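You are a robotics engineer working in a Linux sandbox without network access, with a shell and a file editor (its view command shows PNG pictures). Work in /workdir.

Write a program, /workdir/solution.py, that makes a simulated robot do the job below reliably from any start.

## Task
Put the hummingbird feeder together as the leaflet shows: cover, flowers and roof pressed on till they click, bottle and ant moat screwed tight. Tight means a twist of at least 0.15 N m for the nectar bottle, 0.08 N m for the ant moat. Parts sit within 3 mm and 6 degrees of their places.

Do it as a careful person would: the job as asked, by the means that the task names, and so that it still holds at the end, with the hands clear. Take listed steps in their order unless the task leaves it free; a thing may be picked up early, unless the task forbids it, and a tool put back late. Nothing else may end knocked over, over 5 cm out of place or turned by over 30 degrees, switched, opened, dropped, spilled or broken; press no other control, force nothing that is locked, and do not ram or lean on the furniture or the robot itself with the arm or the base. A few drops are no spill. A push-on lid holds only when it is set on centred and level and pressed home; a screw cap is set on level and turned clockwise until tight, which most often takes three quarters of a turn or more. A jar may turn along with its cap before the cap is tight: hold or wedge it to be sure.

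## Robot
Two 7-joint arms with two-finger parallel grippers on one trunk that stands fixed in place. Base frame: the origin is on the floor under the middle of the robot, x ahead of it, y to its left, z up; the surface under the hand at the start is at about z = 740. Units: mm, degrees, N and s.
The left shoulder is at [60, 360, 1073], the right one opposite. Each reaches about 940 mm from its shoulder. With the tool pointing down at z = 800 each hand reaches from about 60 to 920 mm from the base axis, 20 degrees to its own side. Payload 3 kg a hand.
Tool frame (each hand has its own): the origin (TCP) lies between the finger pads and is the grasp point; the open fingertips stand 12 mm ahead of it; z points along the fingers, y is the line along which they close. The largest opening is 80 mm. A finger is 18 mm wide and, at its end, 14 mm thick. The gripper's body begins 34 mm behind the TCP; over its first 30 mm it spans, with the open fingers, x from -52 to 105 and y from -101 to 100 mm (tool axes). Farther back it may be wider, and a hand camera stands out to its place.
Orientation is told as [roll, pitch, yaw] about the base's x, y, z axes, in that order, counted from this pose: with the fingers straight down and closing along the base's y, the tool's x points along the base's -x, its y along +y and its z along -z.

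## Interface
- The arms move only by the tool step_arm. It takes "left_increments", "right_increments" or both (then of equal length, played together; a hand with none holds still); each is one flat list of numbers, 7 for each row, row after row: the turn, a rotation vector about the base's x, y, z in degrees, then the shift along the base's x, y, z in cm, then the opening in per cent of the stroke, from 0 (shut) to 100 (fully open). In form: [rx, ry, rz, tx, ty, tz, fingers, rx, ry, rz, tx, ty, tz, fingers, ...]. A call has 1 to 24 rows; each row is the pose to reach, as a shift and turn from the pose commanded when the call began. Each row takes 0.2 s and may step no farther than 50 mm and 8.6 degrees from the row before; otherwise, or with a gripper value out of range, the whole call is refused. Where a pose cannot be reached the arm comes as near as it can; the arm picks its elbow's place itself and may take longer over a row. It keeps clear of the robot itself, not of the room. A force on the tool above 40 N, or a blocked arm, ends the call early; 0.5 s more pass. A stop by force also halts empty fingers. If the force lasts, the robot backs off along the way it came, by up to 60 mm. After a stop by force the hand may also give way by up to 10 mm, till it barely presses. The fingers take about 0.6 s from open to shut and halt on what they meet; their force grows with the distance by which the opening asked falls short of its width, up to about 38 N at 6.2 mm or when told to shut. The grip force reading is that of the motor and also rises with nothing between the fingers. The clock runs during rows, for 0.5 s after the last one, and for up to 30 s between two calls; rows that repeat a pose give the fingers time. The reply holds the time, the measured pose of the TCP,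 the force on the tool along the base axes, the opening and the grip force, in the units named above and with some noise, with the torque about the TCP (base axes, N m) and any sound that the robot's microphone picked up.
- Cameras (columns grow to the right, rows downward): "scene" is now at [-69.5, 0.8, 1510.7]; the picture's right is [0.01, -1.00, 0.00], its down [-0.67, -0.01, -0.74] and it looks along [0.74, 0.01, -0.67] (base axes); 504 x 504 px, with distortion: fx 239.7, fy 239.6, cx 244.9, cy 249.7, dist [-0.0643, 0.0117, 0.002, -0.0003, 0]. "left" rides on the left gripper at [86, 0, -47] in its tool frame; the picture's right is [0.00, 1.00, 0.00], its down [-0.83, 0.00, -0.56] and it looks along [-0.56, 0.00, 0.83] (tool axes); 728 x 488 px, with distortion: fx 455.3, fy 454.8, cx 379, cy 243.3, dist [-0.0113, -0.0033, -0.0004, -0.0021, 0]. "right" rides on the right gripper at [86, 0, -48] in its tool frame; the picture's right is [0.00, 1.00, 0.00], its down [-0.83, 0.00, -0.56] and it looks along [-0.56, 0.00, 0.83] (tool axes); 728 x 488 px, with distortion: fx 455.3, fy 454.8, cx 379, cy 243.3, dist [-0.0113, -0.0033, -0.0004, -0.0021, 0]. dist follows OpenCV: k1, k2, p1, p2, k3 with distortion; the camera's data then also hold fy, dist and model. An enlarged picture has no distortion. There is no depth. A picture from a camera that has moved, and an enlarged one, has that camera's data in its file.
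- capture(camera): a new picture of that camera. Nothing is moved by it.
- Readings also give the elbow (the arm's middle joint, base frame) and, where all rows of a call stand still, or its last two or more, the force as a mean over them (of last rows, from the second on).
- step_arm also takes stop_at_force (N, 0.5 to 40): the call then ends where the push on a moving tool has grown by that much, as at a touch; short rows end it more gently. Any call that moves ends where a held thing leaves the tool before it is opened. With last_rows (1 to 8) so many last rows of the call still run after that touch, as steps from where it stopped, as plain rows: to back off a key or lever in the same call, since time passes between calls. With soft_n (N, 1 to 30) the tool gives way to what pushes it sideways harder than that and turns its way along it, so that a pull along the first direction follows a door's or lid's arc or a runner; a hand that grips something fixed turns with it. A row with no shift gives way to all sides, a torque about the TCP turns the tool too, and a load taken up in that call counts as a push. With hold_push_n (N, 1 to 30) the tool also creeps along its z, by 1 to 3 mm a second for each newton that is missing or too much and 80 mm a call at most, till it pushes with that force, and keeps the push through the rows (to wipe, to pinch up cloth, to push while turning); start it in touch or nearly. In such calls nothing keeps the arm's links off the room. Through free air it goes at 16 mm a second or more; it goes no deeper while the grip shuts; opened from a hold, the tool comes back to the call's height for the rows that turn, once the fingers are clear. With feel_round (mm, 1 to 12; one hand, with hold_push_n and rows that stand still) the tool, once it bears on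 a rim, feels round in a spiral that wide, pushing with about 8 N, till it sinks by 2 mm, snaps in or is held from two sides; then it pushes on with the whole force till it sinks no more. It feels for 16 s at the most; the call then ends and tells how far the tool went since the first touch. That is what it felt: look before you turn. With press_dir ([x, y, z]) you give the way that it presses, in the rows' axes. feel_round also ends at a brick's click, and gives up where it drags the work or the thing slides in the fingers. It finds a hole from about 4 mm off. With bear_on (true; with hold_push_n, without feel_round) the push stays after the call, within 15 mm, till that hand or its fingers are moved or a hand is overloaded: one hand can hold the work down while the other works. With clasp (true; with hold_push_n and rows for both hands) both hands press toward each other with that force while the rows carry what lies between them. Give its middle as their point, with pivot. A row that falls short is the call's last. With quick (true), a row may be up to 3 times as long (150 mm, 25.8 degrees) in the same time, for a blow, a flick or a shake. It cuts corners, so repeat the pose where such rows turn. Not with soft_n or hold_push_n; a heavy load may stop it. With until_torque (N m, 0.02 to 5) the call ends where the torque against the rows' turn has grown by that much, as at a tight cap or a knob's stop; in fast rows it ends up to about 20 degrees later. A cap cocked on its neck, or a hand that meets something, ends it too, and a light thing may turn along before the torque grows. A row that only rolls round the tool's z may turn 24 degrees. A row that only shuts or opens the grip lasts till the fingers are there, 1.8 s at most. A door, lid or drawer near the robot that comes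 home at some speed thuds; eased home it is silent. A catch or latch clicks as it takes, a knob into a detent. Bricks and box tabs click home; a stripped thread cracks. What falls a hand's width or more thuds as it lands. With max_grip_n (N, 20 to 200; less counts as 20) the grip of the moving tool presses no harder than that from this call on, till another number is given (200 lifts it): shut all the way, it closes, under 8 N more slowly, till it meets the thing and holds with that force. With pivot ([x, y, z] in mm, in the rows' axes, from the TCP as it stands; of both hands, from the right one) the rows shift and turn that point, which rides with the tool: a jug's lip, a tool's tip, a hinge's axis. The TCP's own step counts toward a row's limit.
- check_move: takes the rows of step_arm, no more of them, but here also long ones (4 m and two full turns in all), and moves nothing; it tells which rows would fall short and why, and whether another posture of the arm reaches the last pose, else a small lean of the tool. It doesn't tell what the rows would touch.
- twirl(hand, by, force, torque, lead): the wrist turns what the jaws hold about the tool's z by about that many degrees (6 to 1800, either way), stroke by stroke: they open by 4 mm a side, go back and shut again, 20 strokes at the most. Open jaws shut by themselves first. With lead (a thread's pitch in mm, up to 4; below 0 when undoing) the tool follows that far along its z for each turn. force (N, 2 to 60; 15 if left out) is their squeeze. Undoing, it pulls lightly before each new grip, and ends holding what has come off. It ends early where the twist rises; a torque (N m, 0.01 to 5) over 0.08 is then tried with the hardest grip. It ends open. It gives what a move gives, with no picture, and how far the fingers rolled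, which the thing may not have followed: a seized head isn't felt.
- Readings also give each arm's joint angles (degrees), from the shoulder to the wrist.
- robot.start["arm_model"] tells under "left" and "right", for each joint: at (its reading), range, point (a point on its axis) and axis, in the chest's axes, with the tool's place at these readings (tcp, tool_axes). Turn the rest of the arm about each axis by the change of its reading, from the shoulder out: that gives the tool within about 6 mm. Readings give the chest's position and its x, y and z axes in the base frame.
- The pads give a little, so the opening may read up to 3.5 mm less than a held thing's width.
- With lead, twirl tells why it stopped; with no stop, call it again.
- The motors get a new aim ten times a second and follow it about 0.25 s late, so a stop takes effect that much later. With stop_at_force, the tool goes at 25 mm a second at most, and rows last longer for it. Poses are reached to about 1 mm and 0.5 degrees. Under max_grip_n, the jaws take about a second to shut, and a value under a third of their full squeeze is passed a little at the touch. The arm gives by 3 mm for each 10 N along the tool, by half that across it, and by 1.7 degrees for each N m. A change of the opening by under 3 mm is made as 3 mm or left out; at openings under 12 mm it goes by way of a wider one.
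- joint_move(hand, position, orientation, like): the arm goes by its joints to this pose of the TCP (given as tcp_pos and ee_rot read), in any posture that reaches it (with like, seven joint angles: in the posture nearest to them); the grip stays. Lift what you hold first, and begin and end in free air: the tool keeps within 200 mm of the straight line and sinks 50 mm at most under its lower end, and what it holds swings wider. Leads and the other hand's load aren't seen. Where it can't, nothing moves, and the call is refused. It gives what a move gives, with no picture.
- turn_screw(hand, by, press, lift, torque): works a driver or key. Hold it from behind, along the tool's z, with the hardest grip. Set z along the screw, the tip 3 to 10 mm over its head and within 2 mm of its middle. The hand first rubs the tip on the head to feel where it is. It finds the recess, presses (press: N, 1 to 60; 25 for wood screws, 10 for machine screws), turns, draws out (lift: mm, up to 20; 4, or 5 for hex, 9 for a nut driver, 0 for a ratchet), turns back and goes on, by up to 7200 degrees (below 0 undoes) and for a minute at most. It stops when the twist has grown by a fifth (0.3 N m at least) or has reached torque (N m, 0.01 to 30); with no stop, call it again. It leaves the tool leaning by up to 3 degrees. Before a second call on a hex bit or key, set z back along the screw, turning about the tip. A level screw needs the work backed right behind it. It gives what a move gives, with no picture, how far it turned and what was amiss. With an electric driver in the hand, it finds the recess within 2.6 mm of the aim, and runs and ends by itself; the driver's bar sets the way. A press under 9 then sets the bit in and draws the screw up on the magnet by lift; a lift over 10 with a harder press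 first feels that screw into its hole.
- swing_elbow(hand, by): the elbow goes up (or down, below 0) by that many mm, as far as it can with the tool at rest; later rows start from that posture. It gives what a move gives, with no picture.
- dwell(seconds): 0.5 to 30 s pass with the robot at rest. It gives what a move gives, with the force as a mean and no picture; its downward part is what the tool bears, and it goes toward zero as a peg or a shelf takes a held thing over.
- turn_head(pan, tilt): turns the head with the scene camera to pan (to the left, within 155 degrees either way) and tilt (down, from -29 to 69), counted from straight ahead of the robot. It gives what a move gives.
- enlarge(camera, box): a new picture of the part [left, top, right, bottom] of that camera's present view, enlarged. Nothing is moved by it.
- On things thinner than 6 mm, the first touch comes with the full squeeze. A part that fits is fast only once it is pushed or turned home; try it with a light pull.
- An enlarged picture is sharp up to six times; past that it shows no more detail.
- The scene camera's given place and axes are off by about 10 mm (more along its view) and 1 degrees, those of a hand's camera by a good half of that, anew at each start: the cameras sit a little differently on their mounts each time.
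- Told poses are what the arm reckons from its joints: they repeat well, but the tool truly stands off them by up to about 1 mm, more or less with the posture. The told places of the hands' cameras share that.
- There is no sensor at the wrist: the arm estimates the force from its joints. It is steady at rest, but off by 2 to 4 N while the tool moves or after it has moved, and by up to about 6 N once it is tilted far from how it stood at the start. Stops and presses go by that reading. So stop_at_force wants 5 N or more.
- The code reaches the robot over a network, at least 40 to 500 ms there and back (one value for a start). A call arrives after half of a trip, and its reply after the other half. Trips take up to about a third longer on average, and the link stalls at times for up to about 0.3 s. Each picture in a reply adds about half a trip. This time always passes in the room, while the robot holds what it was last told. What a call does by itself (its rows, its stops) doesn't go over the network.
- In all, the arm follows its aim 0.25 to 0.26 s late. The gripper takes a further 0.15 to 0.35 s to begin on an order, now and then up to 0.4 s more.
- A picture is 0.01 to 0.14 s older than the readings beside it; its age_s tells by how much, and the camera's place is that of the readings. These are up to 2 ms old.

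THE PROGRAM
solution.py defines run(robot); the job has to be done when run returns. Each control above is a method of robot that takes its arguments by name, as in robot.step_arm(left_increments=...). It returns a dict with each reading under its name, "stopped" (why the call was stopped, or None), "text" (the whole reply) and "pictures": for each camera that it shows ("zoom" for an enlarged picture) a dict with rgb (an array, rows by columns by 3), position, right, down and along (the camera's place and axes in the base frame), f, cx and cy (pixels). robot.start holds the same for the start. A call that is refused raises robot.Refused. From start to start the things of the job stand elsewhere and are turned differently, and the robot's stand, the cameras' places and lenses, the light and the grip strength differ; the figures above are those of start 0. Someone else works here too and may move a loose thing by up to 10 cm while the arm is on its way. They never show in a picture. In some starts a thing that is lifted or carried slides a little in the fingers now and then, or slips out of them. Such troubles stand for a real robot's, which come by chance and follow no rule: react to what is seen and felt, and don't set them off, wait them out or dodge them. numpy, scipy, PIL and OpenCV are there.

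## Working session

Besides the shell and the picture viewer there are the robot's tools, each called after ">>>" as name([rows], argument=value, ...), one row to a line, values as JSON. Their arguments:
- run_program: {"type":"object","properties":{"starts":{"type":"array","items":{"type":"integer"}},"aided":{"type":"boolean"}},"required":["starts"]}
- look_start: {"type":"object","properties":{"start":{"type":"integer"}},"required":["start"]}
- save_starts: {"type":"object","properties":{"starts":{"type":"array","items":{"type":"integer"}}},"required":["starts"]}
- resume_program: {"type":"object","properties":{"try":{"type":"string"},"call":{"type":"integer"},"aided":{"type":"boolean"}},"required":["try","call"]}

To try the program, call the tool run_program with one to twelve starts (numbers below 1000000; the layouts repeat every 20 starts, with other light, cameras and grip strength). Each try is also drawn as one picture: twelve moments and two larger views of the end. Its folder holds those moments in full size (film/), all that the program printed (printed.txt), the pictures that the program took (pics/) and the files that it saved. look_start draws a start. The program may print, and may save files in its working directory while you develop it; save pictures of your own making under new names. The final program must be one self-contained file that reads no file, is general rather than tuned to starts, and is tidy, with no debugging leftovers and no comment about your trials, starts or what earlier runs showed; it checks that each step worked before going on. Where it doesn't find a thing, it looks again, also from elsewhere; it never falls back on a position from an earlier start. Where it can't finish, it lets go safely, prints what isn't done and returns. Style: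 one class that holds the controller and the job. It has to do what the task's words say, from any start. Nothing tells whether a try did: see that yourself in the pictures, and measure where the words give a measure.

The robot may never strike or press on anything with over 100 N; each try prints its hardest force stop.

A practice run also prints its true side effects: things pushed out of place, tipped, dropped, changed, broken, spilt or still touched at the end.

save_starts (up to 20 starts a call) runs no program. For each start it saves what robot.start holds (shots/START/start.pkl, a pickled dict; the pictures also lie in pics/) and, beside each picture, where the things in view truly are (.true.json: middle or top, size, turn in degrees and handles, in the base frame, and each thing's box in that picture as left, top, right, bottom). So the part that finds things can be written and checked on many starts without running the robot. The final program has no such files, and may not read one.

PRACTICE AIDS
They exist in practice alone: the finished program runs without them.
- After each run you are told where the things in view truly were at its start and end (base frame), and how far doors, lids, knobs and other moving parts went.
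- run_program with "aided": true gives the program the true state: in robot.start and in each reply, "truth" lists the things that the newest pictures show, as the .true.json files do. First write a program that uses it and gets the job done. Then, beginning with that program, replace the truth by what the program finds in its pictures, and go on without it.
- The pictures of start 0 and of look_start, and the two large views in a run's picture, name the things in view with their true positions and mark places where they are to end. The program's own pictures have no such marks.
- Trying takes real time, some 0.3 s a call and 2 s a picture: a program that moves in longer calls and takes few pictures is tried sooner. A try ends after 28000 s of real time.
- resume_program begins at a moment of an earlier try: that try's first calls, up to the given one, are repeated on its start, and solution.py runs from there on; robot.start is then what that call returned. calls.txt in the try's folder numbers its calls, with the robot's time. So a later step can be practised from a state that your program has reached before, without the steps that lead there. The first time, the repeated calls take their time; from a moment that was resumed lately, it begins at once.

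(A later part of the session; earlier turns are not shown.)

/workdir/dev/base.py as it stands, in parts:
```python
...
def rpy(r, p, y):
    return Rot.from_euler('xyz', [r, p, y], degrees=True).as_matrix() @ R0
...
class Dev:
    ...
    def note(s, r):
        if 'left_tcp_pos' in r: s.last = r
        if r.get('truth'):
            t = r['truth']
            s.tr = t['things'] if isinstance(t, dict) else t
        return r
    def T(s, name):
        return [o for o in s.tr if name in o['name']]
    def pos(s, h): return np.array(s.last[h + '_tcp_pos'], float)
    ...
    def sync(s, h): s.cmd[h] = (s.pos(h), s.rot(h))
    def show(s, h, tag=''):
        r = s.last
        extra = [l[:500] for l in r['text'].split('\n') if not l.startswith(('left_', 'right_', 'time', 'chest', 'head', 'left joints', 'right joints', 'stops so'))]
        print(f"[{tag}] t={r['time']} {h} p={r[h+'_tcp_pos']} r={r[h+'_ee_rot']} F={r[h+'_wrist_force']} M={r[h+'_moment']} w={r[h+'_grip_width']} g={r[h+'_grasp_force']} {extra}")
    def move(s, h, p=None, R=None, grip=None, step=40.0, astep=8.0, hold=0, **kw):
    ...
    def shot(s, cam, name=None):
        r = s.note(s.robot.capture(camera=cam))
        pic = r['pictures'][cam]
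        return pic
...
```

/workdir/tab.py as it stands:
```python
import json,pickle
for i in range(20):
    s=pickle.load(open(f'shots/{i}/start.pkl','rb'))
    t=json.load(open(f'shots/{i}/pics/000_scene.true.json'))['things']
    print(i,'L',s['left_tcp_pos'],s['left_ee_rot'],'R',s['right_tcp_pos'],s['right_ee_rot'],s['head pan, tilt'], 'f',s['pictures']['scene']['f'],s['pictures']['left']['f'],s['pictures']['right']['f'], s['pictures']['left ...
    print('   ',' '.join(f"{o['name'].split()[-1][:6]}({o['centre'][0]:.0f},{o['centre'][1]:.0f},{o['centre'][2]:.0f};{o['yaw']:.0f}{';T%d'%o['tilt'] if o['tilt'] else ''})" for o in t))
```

```bash
cd /workdir; cat dev/meas.py; cat dev/e11.py; cat dev/last.sh; cat dev/mont.py
```

```text
"""offline: joint fit of camera offset, object poses and circle sizes"""
import sys; sys.path.insert(0,'/workdir/dev')
import numpy as np, cv2, pickle
from scipy.spatial.transform import Rotation as Rot
from scipy.optimize import least_squares
from scipy import ndimage as ndi
PROF = dict(
 basin=[[(0,0),(64,0),(64,8),(55.5,8),(55.5,34),(53.5,34),(53.5,3),(0,3)]],
 ring=[[(80,0),(88,0),(88,11),(82,11),(80,9)],[(56.5,0),(63,0),(63,8),(58,8),(56.5,6.5)]],
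 cover=[[(0,0),(52.5,0),(52.5,8),(57.5,8),(57.5,13),(53.5,16),(19.5,16),(19.5,36),(16,36),(14.5,34.5),(14.5,16),(0,16)]],
 washer=[[(6.8,0),(13.4,0),(13.4,5),(7.6,5),(6.8,4.2)]],
 roof=[[(0,0),(32,0),(32,12),(12.7,21),(12.7,34),(2.8,34),(2.8,45),(1.8,46),(0,46)]],
 moat=[[(0,0),(12,0),(12,16),(25,16),(25,41),(22,41),(22,20),(4,20),(4,45),(0,45)]],
 bottle=[[(0,0),(13,0),(13,22),(27,42),(27,126),(25,128),(0,128)]],
 flower=[[(0,0),(3.4,0),(4.4,1),(4.4,9),(8,9),(9,11),(12,11),(12,19),(5.6,19),(5,22),(1.6,24),(0,24)]])
def raster(polys):
    m=np.zeros((4*140,4*100),np.uint8)
    for p in polys:
        q=np.array(p,float); q[:,0]=np.where(q[:,0]==0,-2,q[:,0])
        cv2.fillPoly(m,[np.round((q+[0,2])*4*16).astype(np.int32)],1,shift=4)
    return cv2.erode(m,np.ones((3,3),np.uint8))
def visible(m,P,eye):
    d=eye-P; d/=np.linalg.norm(d,axis=1)[:,None]
    Q=P[:,None]+d[:,None]*np.r_[0.6,np.arange(1,170,1.)][None,:,None]
    r=np.clip(np.hypot(Q[...,0],Q[...,1])*4+.5,0,399).astype(int); z=np.clip((Q[...,2]+2)*4+.5,0,559).astype(int)
    return ~m[z,r].any(1)
def cam(pic,dl):
    A=np.array([pic['right'],pic['down'],pic['along']])
    return pic['position']+A.T@dl[:3], Rot.from_rotvec(dl[3:6],degrees=True).as_matrix()@A
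def proj(pic,dl,P):
    e,A=cam(pic,dl); q=(P-e)@A.T
    f=pic['f']*(1+(dl[6] if len(dl)>6 else 0)/100)
    return q[:,:2]/q[:,2:]*f+[pic['cx'],pic['cy']], f/q[:,2]
def pts(par,ids,ang):
    c=par[ids]
    return np.c_[c[:,0]*np.cos(ang),c[:,0]*np.sin(ang),c[:,1]]
def match(im,u,n,s,w):
    k=np.linspace(-1,1,41)
    t=np.c_[-n[:,1],n[:,0]]
    acc=0
    for o in (-.4,0,.4):
        X=(u[:,None]+n[:,None]*(k[None,:,None]*(w*s)[:,None,None])+t[:,None]*o*s[:,None,None]).astype(np.float32)
        acc=acc+cv2.remap(im,X[...,0],X[...,1],cv2.INTER_LINEAR,borderMode=cv2.BORDER_REPLICATE)
    g=np.linalg.norm(acc[:,2:]-acc[:,:-2],axis=2)/3/(0.1*w)
    pk=(g[:,1:-1]>=g[:,2:])&(g[:,1:-1]>g[:,:-2])
    sc=np.where(pk,g[:,1:-1],0)*np.exp(-k[2:-2]**2*1.0)
    j=sc.argmax(1); i=np.arange(len(u))
    a,b,c=g[i,j],g[i,j+1],g[i,j+2]
    off=(k[j+2]+0.05*np.clip(0.5*(a-c)/(a-2*b+c-1e-9),-1,1))*w*s
    return u+n*off[:,None], np.where(pk[i,j],b,0)
def overlay(d,dl,t,par,m):
    im=np.ascontiguousarray(d['pic']['rgb']).copy()
    e,_=cam(d['pic'],dl)
    for i,(r,z) in enumerate(par):
        if r==0: continue
        ang=np.linspace(0,2*np.pi,60,endpoint=False); P=pts(par,np.full(60,i),ang)
        P=P[visible(m,P,e-t)]
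        if len(P):
            for x,y in proj(d['pic'],dl,P+t)[0]: cv2.circle(im,(int(round(x*8)),int(round(y*8))),9,(0,255,0),-1,cv2.LINE_AA,3)
    return im
def solve(D,names,dl,fixcam=False,sched=(6,4,3,2,1.5,1.0,0.8,0.7,0.7),shape_from=4,T=None,sig=0.3):
    par={n:np.array(sum(PROF[n],[]),float) for n in names}; par0={n:par[n].copy() for n in names}
    M={n:raster(PROF[n]) for n in names}
    if T is None: T={n:np.array([*[d for d in D if d['name']==n][0]['truth']['centre'][:2],[d for d in D if d['name']==n][0]['truth']['foot_top_z'][0]],float) for n in names}
    D=[d for d in D if d['name'] in names]
    for d in D: d['im']=cv2.GaussianBlur(np.sqrt(d['pic']['rgb'].astype(np.float32)/255),(0,0),1.2); d.setdefault('dv',np.zeros(3))
    for it,w in enumerate(sched):
        C=[]
        for d in D:
            n=d['name']; e,_=cam(d['pic'],dl)
            ids=np.concatenate([np.full(int(np.clip(r*3,16,120)),i) for i,(r,z) in enumerate(par0[n]) if r>0 and not (n=='flower' and r==12)])
            ang=np.concatenate([np.linspace(0,2*np.pi,(ids==i).sum(),endpoint=False) for i in np.unique(ids)])
            ok=visible(M[n],pts(par0[n],ids,ang),e-T[n]); ids,ang=ids[ok],ang[ok]
            u,s=proj(d['pic'],dl,pts(par[n],ids,ang)+T[n]+d['dv']); u2,_=proj(d['pic'],dl,pts(par[n],ids,ang+.01)+T[n]+d['dv'])
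            t=u2-u; t/=np.linalg.norm(t,axis=1)[:,None]; nn=np.c_[t[:,1],-t[:,0]]
            H,W=d['im'].shape[:2]
            q,g=match(d['im'],u,nn,s,w*(0.5 if n in('flower','washer') and it>1 else 1))
            ok=(g>0.02)&(u[:,0]>8)&(u[:,0]<W-8)&(u[:,1]>8)&(u[:,1]<H-8)
            C.append((d,ids[ok],ang[ok],q[ok],nn[ok],np.sqrt(np.minimum(g[ok]/0.1,1))))
        free=it>=shape_from
        x0=np.concatenate([dl]+[T[n] for n in names]+([par[n].ravel() for n in names]+[d['dv'] for d in D] if free else []))
        def unpack(x):
            k=len(dl); TT={}; PP=dict(par)
            for n in names: TT[n]=x[k:k+3]; k+=3
            dv=[d['dv'] for d in D]
            if free:
                for n in names: PP[n]=x[k:k+par[n].size].reshape(-1,2); k+=par[n].size
                dv=x[k:].reshape(-1,3)
            return x[:len(dl)],TT,PP,dv
        def res(x,raw=False):
            c,TT,PP,dv=unpack(x); out=[]
            for j,(d,ids,ang,q,nn,wt) in enumerate(C):
                u,s=proj(d['pic'],c,pts(PP[d['name']],ids,ang)+TT[d['name']]+dv[j])
                r=((u-q)*nn).sum(1)/s
                if raw: out.append(r); continue
                k=w/4
                out.append(np.sign(r)*np.sqrt(np.log1p((r/k)**2))*k*wt/0.3)
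            if raw: return out
            out.append((c-dl)*1000 if fixcam else c/np.array([5,5,5,1,1,1,0.3])[:len(c)])
            if free:
                out+= [(PP[n]-par0[n]).ravel()/0.7 for n in names]; out.append(np.ravel(dv)/sig)
            return np.concatenate(out)
        x=least_squares(res,x0,max_nfev=6).x
        dl,T,par,dv=unpack(x)
        for d,v in zip(D,dv): d['dv']=v
    rr=res(x,True)
    print('cam',dl.round(2))
    for n in names:
        tr=[d for d in D if d['name']==n][0]['truth']
        print(n,'pos',T[n].round(2),'truth',tr['centre'][:2],tr['foot_top_z'][0])
        cnt=sum(np.bincount(c[1],minlength=len(par[n])) for c in C if c[0]['name']==n)
        print('   ',[(tuple(par0[n][i].tolist()),tuple(par[n][i].round(2).tolist()),int(cnt[i])) for i in range(len(cnt)) if cnt[i]>10])
        print('    dv',[d['dv'].round(1).tolist() for d in D if d['name']==n], 'mad',[round(float(np.median(abs(r))),2) for r,d in zip(rr,D) if d['name']==n])
    return dl,T,par,M
if __name__=='__main__':
    D=pickle.load(open('/workdir/runs/006_start17/data.pkl','rb'))
    ims=[]
    for names in (['basin','ring','washer','roof'],['cover','moat','bottle']):
        dl,T,par,M=solve(D,names,np.zeros(6))
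        np.save('/workdir/dev/cam17_%s.npy'%names[0],dl)
        for n in names:
            ds=[d for d in D if d['name']==n]
            ims+=[cv2.resize(overlay(d,dl,T[n]+d['dv'],par[n],M[n]),(600,400),interpolation=cv2.INTER_AREA) for d in (ds[0],ds[4])]
    ims+=[ims[0]*0]
    cv2.imwrite('/workdir/pics/a.png',np.vstack([np.hstack(ims[i:i+3]) for i in range(0,15,3)])[...,::-1])
def yaws(d, h):
    d.shot(h); return [(o['name'].split()[-1], o['centre'], o['yaw']) for o in d.tr if o['name'].split()[-1] in ('basin', 'bottle', 'roof', 'moat')]
def turn(d, h, deg, n, **kw):
    rows = []
    for i in range(1, n + 1): rows += [0, 0, deg * i / n, 0, 0, 0, 0]
    r = d.note(d.robot.step_arm(**{h + '_increments': rows}, **kw))
    print('turn', deg, r['time'], r[h + '_tcp_pos'], r[h + '_ee_rot'], r[h + '_wrist_force'], r[h + '_moment'], r['stopped'], r.get('heard'), yaws(d, h))
def away(d, h, dz):
    d.move(h, d.pos(h) + [0, 0, dz], step=15); d.sync(h)
def run(robot):
    d = Dev(robot); h = 'right'
    d.move(h, grip=100); away(d, h, 80)
    d.move(h, [500, -250, 1000], rpy(0, 0, 0))
    h = 'left'; P = [644.9, 355.9]; B = np.array([591.0, 141.2])
    d.move(h, [*P, 850], rpy(0, 0, 0), grip=60); d.move(h, [*P, 780], step=10); d.show(h, 'down')
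    d.move(h, grip=0); d.show(h, 'shut')
    d.move(h, [*P, 980], step=25); print(yaws(d, h))
    d.move(h, [*B, 980]); d.move(h, [*B, 960], step=10); d.show(h, 'over'); print(yaws(d, h))
    d.move(h, [*B, 925], step=2, stop_at_force=6); d.show(h, 'touch'); print(yaws(d, h))
    d.move(h, hold=9, hold_push_n=28); d.show(h, 'press'); print(d.last.get('heard'))
    d.move(h, grip=60); away(d, h, 70); print(yaws(d, h))
    d.move(h, [500, 420, 1030], rpy(0, 0, 0))
    h = 'right'; P = [616.5, -232.3]
    d.move(h, [*P, 860], rpy(0, 0, 0), grip=90); d.move(h, [*P, 780], step=10); d.show(h, 'down')
    d.move(h, grip=0); d.show(h, 'shut')
    d.move(h, [*P, 1010], step=25); print(yaws(d, h))
    B = np.array(d.T('basin')[0]['centre'][:2]) if d.T('basin') else B
    d.move(h, [*B, 1010], rpy(0, 0, 150)); d.move(h, [*B, 995], step=10); d.show(h, 'over'); print(yaws(d, h))
    d.move(h, [*B, 965], step=2, stop_at_force=6); d.show(h, 'touch'); print(yaws(d, h))
#!/bin/bash
r=$(ls -d /workdir/runs/* | tail -1); echo $r
sed -e 's/"\(left\|right\) joints allow a turn about the tool.s z of: /"roll/' $r/printed.txt | grep -v '^\(left_\|right_\|chest\|head\|time\)' | cut -c1-${1:-400}
import sys
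from PIL import Image, ImageDraw
out=sys.argv[1]; cols=int(sys.argv[2]); sc=float(sys.argv[3]); fs=sys.argv[4:]
ims=[Image.open(f).convert('RGB') for f in fs]
ims=[i.resize((int(i.width*sc),int(i.height*sc)),Image.LANCZOS) for i in ims]
w=max(i.width for i in ims); h=max(i.height for i in ims)
W=Image.new('RGB',(w*cols,h*((len(ims)+cols-1)//cols)))
for k,i in enumerate(ims):
    ImageDraw.Draw(i).text((3,3),'/'.join(fs[k].split('/')[-3::2]),fill=(255,255,0))
    W.paste(i,((k%cols)*w,(k//cols)*h))
W.save(out)
```

View /workdir/start0/pics/000_scene.png

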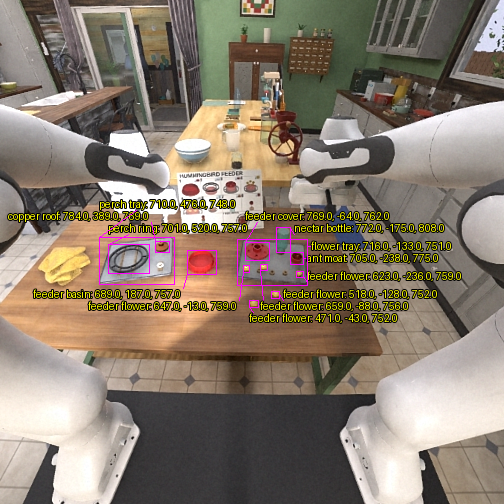

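```bash
cd /workdir; cat shots/17/pics/*scene*.true.json | head -c 6000; echo; ls shots/17/pics; python3 tab.py | head -80; cat runs/014_start17/calls.txt | tail -32 | cut -c1-150
```

```text
{"time_s": 0.0, "things": [{"name": "feeder basin", "centre": [581.0, 138.0, 757.0], "size": [128.0, 128.0, 34.0], "yaw": -156.0, "tilt": 0, "foot_top_z": [740.0, 774.0], "box": [231, 197, 267, 227]}, {"name": "perch ring", "centre": [611.0, 507.0, 757.0], "size": [176.0, 176.0, 11.0], "yaw": -98.0, "tilt": 0, "foot_top_z": [752.0, 763.0], "box": [131, 177, 178, 212]}, {"name": "neck washer", "centre": [521.0, 373.0, 754.0], "size": [27.0, 27.0, 5.0], "yaw": -98.0, "tilt": 0, "foot_top_z": [752.0, 757.0], "box": [177, 212, 185, 219]}, {"name": "feeder cover", "centre": [663.0, -51.0, 762.0], "size": [116.0, 116.0, 36.0], "yaw": -90.0, "tilt": 0, "foot_top_z": [744.0, 780.0], "box": [288, 191, 320, 214]}, {"name": "feeder flower", "centre": [536.0, -14.0, 759.0], "size": [30.0, 28.0, 24.0], "yaw": -90.0, "tilt": 0, "foot_top_z": [747.0, 771.0], "box": [286, 221, 295, 229]}, {"name": "feeder flower", "centre": [524.0, -92.0, 756.0], "size": [30.0, 28.0, 24.0], "yaw": -13.0, "tilt": 0, "foot_top_z": [744.0, 768.0], "box": [309, 227, 318, 235]}, {"name": "feeder flower", "centre": [379.0, -22.0, 752.0], "size": [30.0, 28.0, 24.0], "yaw": 154.0, "tilt": 0, "foot_top_z": [740.0, 764.0], "box": [284, 261, 294, 270]}, {"name": "feeder flower", "centre": [523.0, -193.0, 756.0], "size": [30.0, 28.0, 24.0], "yaw": 13.0, "tilt": 0, "foot_top_z": [744.0, 768.0], "box": [340, 232, 348, 240]}, {"name": "feeder flower", "centre": [535.0, -238.0, 759.0], "size": [30.0, 28.0, 24.0], "yaw": 2.0, "tilt": 0, "foot_top_z": [747.0, 771.0], "box": [353, 230, 362, 238]}, {"name": "nectar bottle", "centre":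 [677.0, -161.0, 808.0], "size": [56.0, 56.0, 128.0], "yaw": -90.0, "tilt": 0, "foot_top_z": [744.0, 872.0], "box": [328, 172, 351, 204]}, {"name": "copper roof", "centre": [645.0, 356.0, 769.0], "size": [64.0, 64.0, 46.0], "yaw": -98.0, "tilt": 0, "foot_top_z": [746.0, 792.0], "box": [187, 184, 205, 200]}, {"name": "ant moat", "centre": [617.0, -231.0, 775.0], "size": [50.0, 50.0, 62.0], "yaw": -90.0, "tilt": 0, "foot_top_z": [744.0, 806.0], "box": [347, 206, 364, 222]}, {"name": "flower tray", "centre": [617.0, -126.0, 751.0], "size": [300.0, 250.0, 22.0], "yaw": -90.0, "tilt": 0, "foot_top_z": [740.0, 762.0], "box": [278, 185, 368, 249]}, {"name": "perch tray", "centre": [604.0, 462.0, 748.0], "size": [300.0, 250.0, 16.0], "yaw": -98.0, "tilt": 0, "foot_top_z": [740.0, 756.0], "box": [115, 168, 214, 232]}]}
000_left.json
000_left.png
000_left.true.json
000_right.json
000_right.png
000_right.true.json
000_scene.json
000_scene.png
000_scene.true.json
0 L [595.7, 315.8, 1046.9] [0.0, -0.1, 0.0] R [599.2, -238.6, 1089.6] [0.0, 0.0, 0.0] [0.5, 42.3] f 239.7 455.3 455.3 (488, 728, 3)
    basin(689,187,757;-169) ring(701,520,757;-78) washer(662,364,754;-78) cover(769,-64,762;-96) flower(647,-13,759;-96) flower(659,-88,756;50) flower(518,-128,752;-80) flower(471,-43,752;-101) flower(623,-236,759;-4) bottle(772,-175,808;-96) roof(784,389,769;-78) moat(705,-238,775;-96) tray(710,476,748;-78) tray(716,-133,751;-96)
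1 L [580.0, 315.3, 1066.9] [0.0, 0.0, 0.0] R [637.1, -146.9, 1072.7] [0.0, 0.0, 0.0] [6.2, 46.6] f 244.2 455.3 455.3 (488, 728, 3)
    basin(621,231,757;-5) ring(627,580,757;-92) washer(553,437,754;-92) cover(655,-5,762;-90) flower(528,32,759;-90) flower(379,-65,752;-34) flower(351,-123,752;99) flower(431,-30,752;178) flower(528,-192,759;2) bottle(670,-115,808;-90) roof(678,434,769;-92) moat(610,-185,775;-90) tray(610,-80,751;-90) tray(626,535,748;-92) leafle(898,200,873;-84)
2 L [547.2, 280.1, 1071.5] [0.0, 0.0, 0.0] R [497.3, -208.8, 1053.1] [0.0, 0.0, 0.0] [13.2, 57.7] f 248.5 455.3 455.3 (488, 728, 3)
    basin(631,241,757;157) ring(596,596,757;-89) washer(527,451,754;-89) cover(652,1,762;-88) flower(524,34,759;-88) flower(469,22,752;-111) flower(463,-157,751;23;T49) flower(473,-82,752;126) flower(530,-190,759;4) bottle(670,-109,808;-88) roof(652,452,769;-89) moat(612,-180,775;-88) tray(609,-75,751;-88) tray(596,551,748;-89) leafle(917,231,873;-97)
3 L [488.8, 219.4, 1069.7] [0.1, 0.0, 0.0] R [628.2, -236.5, 1057.6] [0.0, 0.0, 0.0] [11.2, 38.9] f 245.8 455.3 455.3 (488, 728, 3)
    basin(746,196,757;-112) ring(734,524,757;-94) washer(654,384,754;-94) cover(763,-51,762;-93) flower(638,-7,759;-93) flower(454,-99,752;138) flower(659,-166,755;-16;T49) flower(603,-179,756;-129) flower(627,-231,759;-1) bottle(772,-161,808;-93) roof(779,375,769;-94) moat(709,-228,775;-93) tray(714,-123,751;-93)
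4 L [505.5, 195.4, 1079.9] [0.0, 0.1, 0.0] R [502.6, -170.2, 1023.8] [0.0, 0.0, 0.0] [7.8, 36.5] f 246.3 455.3 455.3 (488, 728, 3)
    basin(765,192,757;100) ring(740,530,757;-91) washer(668,386,754;-91) cover(764,-51,762;-89) flower(636,-16,759;-89) flower(528,-60,752;-70) flower(606,-123,756;-156) flower(652,-155,755;5;T49) flower(641,-240,759;3) bottle(781,-161,808;-89) roof(793,384,769;-91) moat(722,-232,775;-89) tray(720,-127,751;-89)
5 L [512.1, 229.2, 1024.8] [0.0, 0.0, 0.0] R [569.3, -212.7, 979.9] [0.0, 0.1, 0.0] [11.7, 50.6] f 236.1 455.3 455.3 (488, 728, 3)
    basin(703,182,757;5) ring(629,538,757;-93) washer(551,397,754;-93) cover(655,-55,762;-90) flower(528,-18,759;-90) flower(394,-113,752;-41) flower(557,-67,756;165) flower(377,-201,752;-33) flower(528,-242,759;2) bottle(670,-165,808;-90) roof(676,390,769;-93) moat(610,-235,775;-90) tray(610,-130,751;-90) tray(627,493,748;-93)
6 L [597.7, 164.2, 987.5] [0.0, 0.1, 0.1] R [572.8, -362.3, 1066.7] [0.0, 0.1, 0.1] [11.6, 50.2] f 240.8 455.3 455.3 (488, 728, 3)
    basin(631,134,757;-166) ring(581,474,757;-75) washer(551,315,754;-75) cover(655,-105,762;-90) flower(528,-68,759;-90) flower(406,-125,752;-14) flower(436,-203,752;42) flower(560,-200,756;107) flower(528,-292,759;2) bottle(670,-215,808;-90) roof(672,348,769;-75) moat(610,-285,775;-90) leafle(904,138,873;-91) tray(593,430,748;-75) tray(610,-180,751;-90)
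7 L [591.2, 219.8, 1057.5] [0.0, 0.0, 0.1] R [575.1, -252.2, 992.9] [0.0, 0.0, 0.0] [12.6, 51.8] f 238.3 455.3 455.3 (488, 728, 3)
    basin(598,163,757;-19) ring(620,493,757;-83) washer(567,341,754;-83) cover(655,-55,762;-90) flower(528,-18,759;-90) flower(457,-52,751;-123;T49) flower(554,-142,756;33) flower(335,-84,752;143) flower(528,-242,759;2) bottle(670,-165,808;-90) roof(691,355,769;-83) moat(610,-235,775;-90) tray(610,-130,751;-90) tray(625,448,748;-83) leafle(943,201,873;-92)
8 L [478.4, 299.1, 1028.1] [0.0, 0.0, 0.0] R [604.7, -189.5, 1004.2] [0.1, 0.0, 0.0] [9.6, 47.3] f 259.8 455.3 455.3 (488, 728, 3)
    basin(763,211,757;38) ring(724,586,757;-99) washer(633,453,754;-99) cover(755,-5,762;-90) flower(628,32,759;-90) flower(447,-35,752;142) flower(607,-29,756;7) flower(657,-123,755;-10;T49) flower(628,-192,759;2) bottle(770,-115,808;-90) roof(756,434,769;-99) moat(710,-185,775;-90) tray(710,-80,751;-90) tray(717,541,748;-99)
9 L [637.6, 244.8, 1026.7] [0.0, 0.0, 0.0] R [582.1, -295.8, 982.1] [0.0, 0.0, 0.0] [4.7, 46.6] f 226.3 455.3 455.3 (488, 728, 3)
    basin(614,151,757;37) ring(672,540,757;-87) washer(611,391,754;-87) cover(739,-57,762;-91) flower(613,-18,759;-91) flower(432,-184,752;15) flower(594,-179,756;177) flower(455,-36,752;-58) flower(610,-242,759;1) bottle(753,-167,808;-91) roof(735,398,769;-87) moat(692,-236,775;-91) tray(693,-131,751;-91) tray(675,495,748;-87) leafle(967,201,873;-89)
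10 L [563.1, 259.9, 999.4] [0.0, 0.0, 0.0] R [625.7, -304.7, 1031.5] [0.0, 0.1, -0.1] [-1.9, 53.8] f 224.5 455.3 455.3 (488, 728, 3)
    basin(605,176,757;-7) ring(681,519,757;-86) washer(622,370,754;-86) cover(705,-55,762;-90) flower(578,-18,759;-90) flower(474,-106,752;-36) flower(511,-37,751;-37;T49) flower(605,-116,755;-43;T49) flower(578,-242,759;2) bottle(720,-165,808;-90) roof(747,379,769;-86) moat(660,-235,775;-90) tray(660,-130,751;-90) tray(684,475,748;-86) leafle(955,206,873;-96)
11 L [465.9, 254.9, 1042.8] [0.0, 0.0, 0.0] R [610.0, -260.0, 1081.0] [0.0, 0.0, 0.0] [16.0, 45.7] f 248.5 455.3 455.3 (488, 728, 3)
    basin(816,240,757;95) ring(742,639,757;-106) washer(634,519,754;-106) cover(770,42,762;-96) flower(648,91,759;-96) flower(658,-15,756;-19) flower(571,-95,751;45;T49) flower(637,-77,759;-27) flower(626,-132,759;-4) bottle(775,-69,808;-96) roof(754,484,769;-106) moat(708,-133,775;-96) tray(718,-29,751;-96)
12 L [553.1, 357.2, 1075.6] [0.0, -0.1, 0.0] R [405.8, -62.2, 1090.2] [0.0, 0.0, 0.0] [15.7, 49.4] f 253.5 455.3 455.3 (488, 728, 3)
    basin(611,276,757;-59) ring(628,642,757;-95) washer(546,503,754;-95) cover(655,45,762;-90) flower(528,82,759;-90) flower(474,-73,752;142) flower(522,4,756;-129) flower(534,-86,759;-21) flower(528,-142,759;2) bottle(670,-65,808;-90) roof(671,493,769;-95) moat(610,-135,775;-90) tray(610,-30,751;-90) tray(624,597,748;-95)
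13 L [667.3, 176.7, 1068.0] [0.0, 0.0, 0.0] R [530.6, -371.3, 1042.5] [-0.1, -0.1, 0.2] [3.2, 48.1] f 277.6 455.3 455.3 (488, 728, 3)
    basin(708,57,757;123) ring(740,399,757;-92) washer(666,256,754;-92) cover(755,-155,762;-90) flower(628,-118,759;-90) flower(634,-174,759;-67) flower(518,-222,752;-72) flower(508,-131,752;-118) flower(628,-342,759;2) bottle(770,-265,808;-90) roof(791,252,769;-92) moat(710,-335,775;-90) tray(739,354,748;-92) tray(710,-230,751;-90)
14 L [462.4, 292.9, 1012.3] [0.0, 0.0, 0.0] R [479.1, -77.7, 1037.5] [0.0, 0.0, 0.0] [12.5, 47.5] f 291.9 455.3 455.3 (488, 728, 3)
    basin(716,257,757;-72) ring(683,622,757;-97) washer(596,486,754;-97) cover(732,40,762;-92) flower(606,82,759;-92) flower(570,-10,756;43) flower(456,19,752;-75) flower(580,-93,756;99) flower(598,-142,759;0) bottle(743,-71,808;-92) roof(720,471,769;-97) moat(680,-138,775;-92) tray(684,-33,751;-92) tray(677,577,748;-97)
15 L [525.5, 148.3, 1027.5] [0.0, -0.1, 0.0] R [557.7, -271.3, 1054.6] [0.0, 0.0, 0.0] [4.8, 41.2] f 275.8 455.3 455.3 (488, 728, 3)
    basin(649,86,757;18) ring(638,425,757;-92) washer(564,282,754;-92) cover(678,-106,762;-92) flower(552,-65,759;-92) flower(404,-221,752;-47) flower(529,-231,755;101;T49) flower(411,-77,752;-53) flower(545,-289,759;0) bottle(690,-217,808;-92) roof(689,278,769;-92) moat(628,-285,775;-92) tray(631,-180,751;-92) tray(637,380,748;-92) leafle(915,31,873;-99)
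16 L [563.9, 203.6, 1081.1] [0.0, 0.0, 0.0] R [636.5, -285.6, 1003.6] [0.0, 0.0, 0.0] [4.8, 43.1] f 289.4 455.3 455.3 (488, 728, 3)
    basin(631,116,757;-124) ring(616,450,757;-96) washer(530,314,754;-96) cover(655,-155,762;-90) flower(528,-118,759;-90) flower(454,-305,751;-93;T49) flower(458,-120,751;-87;T49) flower(406,-186,752;-48) flower(528,-342,759;2) bottle(670,-265,808;-90) roof(655,300,769;-96) moat(610,-335,775;-90) tray(610,-230,751;-90) tray(611,405,748;-96)
17 L [547.6, 255.4, 1056.8] [0.0, 0.0, 0.0] R [564.1, -251.5, 992.5] [0.0, -0.1, 0.0] [10.4, 56.1] f 283.7 455.3 455.3 (488, 728, 3)
    basin(581,138,757;-156) ring(611,507,757;-98) washer(521,373,754;-98) cover(663,-51,762;-90) flower(536,-14,759;-90) flower(524,-92,756;-13) flower(379,-22,752;154) flower(523,-193,756;13) flower(535,-238,759;2) bottle(677,-161,808;-90) roof(645,356,769;-98) moat(617,-231,775;-90) tray(617,-126,751;-90) tray(604,462,748;-98)
18 L [508.6, 210.7, 1041.4] [-0.1, 0.0, 0.1] R [500.0, -261.4, 1022.1] [0.0, 0.0, 0.0] [4.6, 47.5] f 293.8 455.3 455.3 (488, 728, 3)
    basin(582,135,757;-144) ring(644,545,757;-99) washer(552,413,754;-99) cover(655,-55,762;-90) flower(528,-18,759;-90) flower(464,-39,751;-77;T49) flower(437,-145,752;137) flower(550,-151,756;85) flower(528,-242,759;2) bottle(670,-165,808;-90) roof(676,394,769;-99) moat(610,-235,775;-90) tray(610,-130,751;-90) tray(637,501,748;-99)
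19 L [614.3, 302.5, 1083.6] [0.0, -0.1, 0.0] R [503.1, -200.5, 1086.3] [0.0, 0.0, 0.0] [13.8, 50.3] f 263.8 455.3 455.3 (488, 728, 3)
    basin(629,205,757;-76) ring(625,551,757;-104) washer(523,427,754;-104) cover(686,-17,762;-98) flower(565,36,759;-98) flower(380,-47,752;7) flower(534,-147,755;156;T49) flower(415,26,752;95) flower(535,-185,759;-6) bottle(686,-128,808;-98) roof(644,397,769;-104) moat(617,-190,775;-98) tray(631,-86,751;-98) leafle(908,260,873;-92) tray(615,508,748;-104)
156 316.5 s capture
157 317.9 s step_arm
158 318.1 s capture
159 319.4 s step_arm
160 321.1 s step_arm
161 322.9 s step_arm
162 325.8 s step_arm
163 327.6 s step_arm
164 329.7 s step_arm
165 331.5 s step_arm
166 333.7 s step_arm
167 333.8 s capture
168 335.8 s step_arm
169 336.9 s step_arm
170 337.0 s capture
171 340.5 s step_arm
172 340.6 s capture
173 343.4 s step_arm
174 345.6 s step_arm
175 347.3 s step_arm
176 347.5 s capture
177 349.8 s step_arm
178 351.4 s step_arm
179 353.7 s step_arm
180 355.6 s step_arm
181 358.3 s step_arm
182 358.4 s capture
183 363.1 s step_arm
184 364.1 s step_arm
185 364.3 s capture
186 366.3 s step_arm
187 366.5 s capture
```

```bash
cd /workdir; cat > dev/e12.py <<'EOF'
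def yaws(d, h):
    d.shot(h); return [(o['name'].split()[-1], o['centre'], o['yaw'], o['tilt']) for o in d.tr if o['name'].split()[-1] in ('basin', 'bottle', 'roof', 'moat')]
def turn(d, h, deg, n, **kw):
    rows = []
    for i in range(1, n + 1): rows += [0, 0, deg * i / n, 0, 0, 0, 0]
    r = d.note(d.robot.step_arm(**{h + '_increments': rows}, **kw))
    print('turn', deg, r['time'], r[h + '_tcp_pos'], r[h + '_ee_rot'], r[h + '_wrist_force'], r[h + '_moment'], r['stopped'], r.get('heard'), yaws(d, h))
def away(d, h, dz):
    d.move(h, d.pos(h) + [0, 0, dz], step=15); d.sync(h)
def run(robot):
    d = Dev(robot); h = 'right'
    away(d, h, 10)
    d.move(h, R=rpy(0, 0, 200))
    print(yaws(d, h))
    off = np.array(d.T('roof')[0]['centre']) - d.T('moat')[0]['centre']; off[2] = 0
    d.move(h, d.cmd[h][0] + off); print(yaws(d, h))
    d.move(h, d.cmd[h][0] + [0, 0, -30], step=2, stop_at_force=6); d.show(h, 'touch'); print(yaws(d, h))
    for i in range(4): turn(d, h, -75, 5, hold_push_n=8)
    for k in range(3):
        d.move(h, grip=80); d.show(h, 'open'); 
        rows = []
        for i in range(1, 14): rows += [0, 0, 300 * i / 13, 0, 0, 0, 80]
        d.note(robot.step_arm(right_increments=rows)); d.show(h, 'back'); d.sync(h)
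        d.move(h, grip=0); d.show(h, 'shut'); print(yaws(d, h))
        for i in range(4): turn(d, h, -75, 5, hold_push_n=15)
EOF
cat dev/base.py dev/e12.py > solution.py
```

```text
(no output)
```

>>> resume_program(try="runs/014_start17", call=187, aided=true)

```text
start 17: the program ran to its end; ended at 427 s after 51 calls; force stops 1, the hardest at 60 N; side effects: feeder moat is still touched; picture: runs/015_start17/film.png
truly, at the start (base frame, mm): feeder basin middle [581.0, 138.0, 757.0], turned -156.0 degrees; perch ring middle [611.0, 507.0, 757.0], turned -98.0 degrees; neck washer middle [521.0, 373.0, 754.0], turned -98.0 degrees; feeder cover middle [663.0, -51.0, 762.0], turned -90.0 degrees; feeder flower middle [536.0, -14.0, 759.0], turned -90.0 degrees; feeder flower middle [524.0, -92.0, 756.0], turned -13.0 degrees; feeder flower middle [379.0, -22.0, 752.0], turned 154.0 degrees; feeder flower middle [523.0, -193.0, 756.0], turned 13.0 degrees; feeder flower middle [535.0, -238.0, 759.0], turned 2.0 degrees; nectar bottle middle [677.0, -161.0, 808.0], turned -90.0 degrees; copper roof middle [645.0, 356.0, 769.0], turned -98.0 degrees; ant moat middle [617.0, -231.0, 775.0], turned -90.0 degrees; flower tray middle [617.0, -126.0, 751.0], turned -90.0 degrees; perch tray middle [604.0, 462.0, 748.0], turned -98.0 degrees
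truly, at the end (base frame, mm): feeder basin middle [580.0, 161.0, 757.0], turned 35.0 degrees; perch ring middle [580.0, 162.0, 756.0], turned 106.0 degrees; feeder cover middle [580.0, 161.0, 786.0], turned 89.0 degrees; feeder flower middle [592.0, 199.0, 790.0], turned 164.0 degrees; feeder flower middle [522.0, -104.0, 755.0], turned -5.0 degrees; feeder flower middle [620.0, 161.0, 790.0], turned -11.0 degrees; feeder flower middle [522.0, -193.0, 756.0], turned 7.0 degrees; nectar bottle middle [580.0, 161.0, 851.0], turned 141.0 degrees; copper roof middle [580.0, 161.0, 929.0], turned -118.0 degrees; ant moat middle [580.0, 161.0, 972.0], turned -125.0 degrees; perch tray middle [604.0, 462.0, 748.0], turned -98.0 degrees; flower tray middle [617.0, -127.0, 751.0], turned -90.0 degrees; feeder leaflet middle [918.0, 52.0, 873.0], turned -84.0 degrees
407.5 [580.1, 159.9, 969.0] [-1.3, 1.2, 66.7] [1.3, 0.7, 14.1] [-0.06, 0.19, -0.15] None None [('basin', [580.0, 160.0, 757.0], 35.0, 0), ('bottle', [580.0, 160.0, 851.0], 141.0, 0), ('roof', [580.0, 160.0, 929.0], -115.0, 1), ('moat', [579.0, 160.0, 972.0], 29.0, 1)]
turn -75 409.4 [580.2, 159.9, 968.8] [-0.6, 1.5, -8.2] [0.8, 0.3, 15.1] [-0.25, 0.05, -0.1] None None [('basin', [580.0, 160.0, 757.0], 35.0, 0), ('bottle', [580.0, 160.0, 851.0], 141.0, 0), ('roof', [580.0, 160.0, 929.0], -115.0, 0), ('moat', [579.0, 160.0, 972.0], -46.0, 1)]
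turn -75 411.3 [580.5, 160.0, 968.7] [-0.8, 1.9, -83.3] [-1.7, -1.9, 16.2] [-0.05, 0.14, -0.01] None None [('basin', [580.0, 160.0, 757.0], 35.0, 0), ('bottle', [580.0, 160.0, 851.0], 141.0, 0), ('roof', [580.0, 161.0, 929.0], -116.0, 0), ('moat', [580.0, 161.0, 972.0], -121.0, 0)]
[open] t=413.7 right p=[580.6, 159.6, 969.1] r=[-0.7, 2.0, -83.2] F=[-1.3, -0.2, -0.3] M=[0.01, 0.12, 0.01] w=63.6 g=0.0 []
[back] t=417.0 right p=[579.6, 160.8, 969.3] r=[-1.1, 2.6, -143.1] F=[-1.1, 0.0, 15.5] M=[0.03, 0.13, 0.04] w=63.6 g=0.0 []
[shut] t=418.7 right p=[579.7, 160.2, 969.1] r=[-1.1, 2.4, -143.5] F=[0.1, 0.7, 15.0] M=[-0.21, 0.03, -0.06] w=49.0 g=44.2 []
[('basin', [579.0, 161.0, 757.0], 35.0, 0), ('bottle', [579.0, 161.0, 851.0], 141.0, 0), ('roof', [579.0, 161.0, 929.0], -114.0, 1), ('moat', [580.0, 161.0, 973.0], 175.0, 1)]
turn -75 420.6 [579.4, 160.3, 968.8] [-1.5, 2.0, 141.4] [-1.1, -2.3, 15.4] [-0.01, 0.35, -0.1] None None [('basin', [579.0, 161.0, 757.0], 35.0, 0), ('bottle', [580.0, 161.0, 851.0], 141.0, 0), ('roof', [580.0, 161.0, 929.0], -115.0, 1), ('moat', [579.0, 160.0, 972.0], 100.0, 1)]
turn -75 422.5 [579.2, 160.9, 968.5] [-1.3, 1.2, 66.6] [-1.5, -2.1, 15.5] [0.01, 0.28, -0.12] None None [('basin', [580.0, 161.0, 757.0], 35.0, 0), ('bottle', [580.0, 161.0, 851.0], 141.0, 0), ('roof', [580.0, 161.0, 929.0], -116.0, 1), ('moat', [579.0, 161.0, 972.0], 25.0, 1)]
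turn -75 424.4 [580.1, 161.0, 968.8] [-0.5, 1.8, -8.6] [-0.9, 0.6, 15.9] [0.14, 0.08, -0.12] None None [('basin', [580.0, 161.0, 757.0], 35.0, 0), ('bottle', [580.0, 161.0, 851.0], 141.0, 0), ('roof', [580.0, 161.0, 929.0], -117.0, 1), ('moat', [580.0, 161.0, 972.0], -50.0, 1)]
turn -75 426.3 [580.1, 160.6, 968.8] [-0.4, 2.2, -83.3] [-0.6, 0.3, 14.2] [0.08, 0.19, -0.11] None None [('basin', [580.0, 161.0, 757.0], 35.0, 0), ('bottle', [580.0, 161.0, 851.0], 141.0, 0), ('roof', [580.0, 161.0, 929.0], -118.0, 0), ('moat', [580.0, 161.0, 972.0], -125.0, 0)]
```

```bash
cd /workdir; dev/last.sh 330
```

```text
/workdir/runs/015_start17
[('basin', [592.0, 141.0, 757.0], 49.0, 0), ('bottle', [592.0, 141.0, 851.0], 156.0, 0), ('roof', [592.0, 141.0, 928.0], -98.0, 0), ('moat', [590.0, 141.0, 991.0], 120.0, 1)]
[('basin', [592.0, 141.0, 757.0], 49.0, 0), ('bottle', [592.0, 141.0, 851.0], 156.0, 0), ('roof', [592.0, 141.0, 928.0], -98.0, 0), ('moat', [592.0, 141.0, 991.0], 121.0, 1)]
[touch] t=373.5 right p=[593.2, 141.3, 978.1] r=[0.2, -0.4, -160.0] F=[-1.3, -0.8, 0.9] M=[0.04, -0.01, -0.04] w=48.4 g=40.3 ["stopped in row 11 (right hand): the force on the tool changed by as much as was asked; the commanded pose now lies on the row's line, as far along as the tool got"]
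[('basin', [591.0, 141.0, 757.0], 49.0, 0), ('bottle', [592.0, 141.0, 851.0], 157.0, 0), ('roof', [592.0, 141.0, 928.0], -98.0, 0), ('moat', [592.0, 141.0, 973.0], 121.0, 0)]
turn -75 375.4 [593.3, 141.8, 977.8] [0.1, -0.3, 124.8] [-2.4, -2.5, 8.0] [-0.26, 0.2, -0.15] None None [('basin', [592.0, 143.0, 757.0], 47.0, 0), ('bottle', [592.0, 143.0, 851.0], 155.0, 0), ('roof', [592.0, 143.0, 928.0], -100.0, 0), ('moat', [592.0, 143.0, 973.0], 46.0, 0)]
turn -75 377.5 [593.3, 142.5, 977.8] [0.0, -0.6, 49.9] [-1.4, -0.8, 6.0] [0.05, 0.36, 0.0] None None [('basin', [593.0, 143.0, 757.0], 46.0, 0), ('bottle', [593.0, 143.0, 851.0], 154.0, 0), ('roof', [593.0, 143.0, 928.0], -101.0, 0), ('moat', [593.0, 143.0, 972.0], -29.0, 0)]
turn -75 379.4 [593.6, 142.8, 977.7] [0.4, -0.3, -25.3] [-2.6, 1.7, 6.8] [-0.15, 0.03, -0.18] None None [('basin', [594.0, 143.0, 757.0], 46.0, 0), ('bottle', [594.0, 143.0, 851.0], 154.0, 0), ('roof', [594.0, 143.0, 928.0], -101.0, 0), ('moat', [594.0, 143.0, 972.0], -104.0, 0)]
turn -75 381.3 [579.2, 159.1, 978.7] [-0.9, 2.1, -83.8] [0.6, -1.6, 1.7] [-0.12, 0.08, 0.0] stopped in row 5 (right hand): the force on the tool passed its limit at 60 N (the readings are from after the stop); the commanded pose is now the measured one pop, pop [('basin', [580.0, 158.0, 757.0], 35.0, 0), ('bottle', [580.0, 159.0
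[open] t=383.1 right p=[578.0, 159.0, 976.5] r=[-1.3, 1.9, -83.7] F=[-0.7, 0.4, 0.3] M=[-0.02, 0.07, 0.06] w=64.0 g=0.0 []
[back] t=386.3 right p=[578.7, 158.9, 977.4] r=[-1.0, 2.0, -143.2] F=[0.2, -0.2, -0.8] M=[0.08, 0.26, -0.35] w=64.0 g=0.0 []
[shut] t=388.1 right p=[579.0, 158.6, 977.4] r=[-1.0, 2.0, -143.6] F=[0.4, -0.9, -1.2] M=[0.1, 0.16, -0.38] w=48.4 g=44.6 []
[('basin', [580.0, 158.0, 757.0], 35.0, 0), ('bottle', [580.0, 159.0, 852.0], 141.0, 0), ('roof', [580.0, 159.0, 930.0], -109.0, 0), ('moat', [580.0, 160.0, 975.0], -160.0, 0)]
turn -75 390.0 [579.5, 160.1, 975.6] [-1.6, 2.0, 141.5] [0.0, -2.8, 13.5] [-0.24, 0.21, 0.02] None snap [('basin', [580.0, 159.0, 757.0], 35.0, 0), ('bottle', [580.0, 159.0, 851.0], 141.0, 0), ('roof', [580.0, 159.0, 929.0], -112.0, 0), ('moat', [580.0, 159.0, 973.0], 125.0, 0)]
turn -75 392.1 [580.2, 159.9, 975.4] [-1.7, 1.3, 66.4] [0.6, 0.7, 14.3] [-0.33, 0.06, -0.04] None None [('basin', [580.0, 159.0, 757.0], 35.0, 0), ('bottle', [580.0, 159.0, 851.0], 141.0, 0), ('roof', [580.0, 159.0, 929.0], -113.0, 1), ('moat', [579.0, 159.0, 972.0], 50.0, 1)]
turn -75 394.1 [581.1, 159.2, 975.3] [-0.8, 1.4, -8.7] [0.0, -3.9, 15.2] [-0.28, 0.0, -0.1] None None [('basin', [580.0, 159.0, 757.0], 35.0, 0), ('bottle', [580.0, 159.0, 851.0], 141.0, 0), ('roof', [580.0, 160.0, 929.0], -114.0, 1), ('moat', [579.0, 160.0, 972.0], -25.0, 1)]
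turn -75 396.1 [580.4, 158.5, 975.0] [-0.7, 1.9, -83.7] [0.5, -5.8, 15.2] [0.05, 0.32, 0.07] None None [('basin', [580.0, 159.0, 757.0], 35.0, 0), ('bottle', [580.0, 159.0, 851.0], 141.0, 0), ('roof', [581.0, 160.0, 929.0], -115.0, 0), ('moat', [580.0, 160.0, 972.0], -100.0, 0)]
[open] t=398.4 right p=[580.4, 158.9, 975.3] r=[-0.7, 1.9, -83.7] F=[-0.3, -1.2, -0.2] M=[0.05, 0.06, -0.04] w=64.4 g=0.2 []
[back] t=401.7 right p=[578.6, 160.5, 969.4] r=[-0.9, 2.0, -142.9] F=[0.6, -0.1, 6.8] M=[-0.12, 0.21, -0.18] w=64.4 g=0.1 []
[shut] t=403.4 right p=[579.7, 160.0, 969.6] r=[-1.0, 2.3, -143.4] F=[0.5, -1.5, 6.4] M=[-0.15, 0.16, -0.14] w=49.6 g=43.7 []
[('basin', [580.0, 160.0, 757.0], 35.0, 0), ('bottle', [580.0, 160.0, 851.0], 141.0, 0), ('roof', [580.0, 160.0, 929.0], -112.0, 0), ('moat', [580.0, 160.0, 973.0], 179.0, 0)]
turn -75 405.5 [580.0, 160.4, 969.3] [-1.5, 2.0, 141.9] [0.4, 0.0, 12.2] [0.02, 0.2, 0.06] None None [('basin', [580.0, 160.0, 757.0], 35.0, 0), ('bottle', [580.0, 160.0, 851.0], 141.0, 0), ('roof', [580.0, 160.0, 929.0], -113.0, 0), ('moat', [580.0, 160.0, 973.0], 104.0, 1)]
turn -75 407.5 [580.1, 159.9, 969.0] [-1.3, 1.2, 66.7] [1.3, 0.7, 14.1] [-0.06, 0.19, -0.15] None None [('basin', [580.0, 160.0, 757.0], 35.0, 0), ('bottle', [580.0, 160.0, 851.0], 141.0, 0), ('roof', [580.0, 160.0, 929.0], -115.0, 1), ('moat', [579.0, 160.0, 972.0], 29.0, 1)]
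turn -75 409.4 [580.2, 159.9, 968.8] [-0.6, 1.5, -8.2] [0.8, 0.3, 15.1] [-0.25, 0.05, -0.1] None None [('basin', [580.0, 160.0, 757.0], 35.0, 0), ('bottle', [580.0, 160.0, 851.0], 141.0, 0), ('roof', [580.0, 160.0, 929.0], -115.0, 0), ('moat', [579.0, 160.0, 972.0], -46.0, 1)]
turn -75 411.3 [580.5, 160.0, 968.7] [-0.8, 1.9, -83.3] [-1.7, -1.9, 16.2] [-0.05, 0.14, -0.01] None None [('basin', [580.0, 160.0, 757.0], 35.0, 0), ('bottle', [580.0, 160.0, 851.0], 141.0, 0), ('roof', [580.0, 161.0, 929.0], -116.0, 0), ('moat', [580.0, 161.0, 972.0], -121.0, 0)]
[open] t=413.7 right p=[580.6, 159.6, 969.1] r=[-0.7, 2.0, -83.2] F=[-1.3, -0.2, -0.3] M=[0.01, 0.12, 0.01] w=63.6 g=0.0 []
[back] t=417.0 right p=[579.6, 160.8, 969.3] r=[-1.1, 2.6, -143.1] F=[-1.1, 0.0, 15.5] M=[0.03, 0.13, 0.04] w=63.6 g=0.0 []
[shut] t=418.7 right p=[579.7, 160.2, 969.1] r=[-1.1, 2.4, -143.5] F=[0.1, 0.7, 15.0] M=[-0.21, 0.03, -0.06] w=49.0 g=44.2 []
[('basin', [579.0, 161.0, 757.0], 35.0, 0), ('bottle', [579.0, 161.0, 851.0], 141.0, 0), ('roof', [579.0, 161.0, 929.0], -114.0, 1), ('moat', [580.0, 161.0, 973.0], 175.0, 1)]
turn -75 420.6 [579.4, 160.3, 968.8] [-1.5, 2.0, 141.4] [-1.1, -2.3, 15.4] [-0.01, 0.35, -0.1] None None [('basin', [579.0, 161.0, 757.0], 35.0, 0), ('bottle', [580.0, 161.0, 851.0], 141.0, 0), ('roof', [580.0, 161.0, 929.0], -115.0, 1), ('moat', [579.0, 160.0, 972.0], 100.0, 1)]
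turn -75 422.5 [579.2, 160.9, 968.5] [-1.3, 1.2, 66.6] [-1.5, -2.1, 15.5] [0.01, 0.28, -0.12] None None [('basin', [580.0, 161.0, 757.0], 35.0, 0), ('bottle', [580.0, 161.0, 851.0], 141.0, 0), ('roof', [580.0, 161.0, 929.0], -116.0, 1), ('moat', [579.0, 161.0, 972.0], 25.0, 1)]
turn -75 424.4 [580.1, 161.0, 968.8] [-0.5, 1.8, -8.6] [-0.9, 0.6, 15.9] [0.14, 0.08, -0.12] None None [('basin', [580.0, 161.0, 757.0], 35.0, 0), ('bottle', [580.0, 161.0, 851.0], 141.0, 0), ('roof', [580.0, 161.0, 929.0], -117.0, 1), ('moat', [580.0, 161.0, 972.0], -50.0, 1)]
turn -75 426.3 [580.1, 160.6, 968.8] [-0.4, 2.2, -83.3] [-0.6, 0.3, 14.2] [0.08, 0.19, -0.11] None None [('basin', [580.0, 161.0, 757.0], 35.0, 0), ('bottle', [580.0, 161.0, 851.0], 141.0, 0), ('roof', [580.0, 161.0, 929.0], -118.0, 0), ('moat', [580.0, 161.0, 972.0], -125.0, 0)]
```

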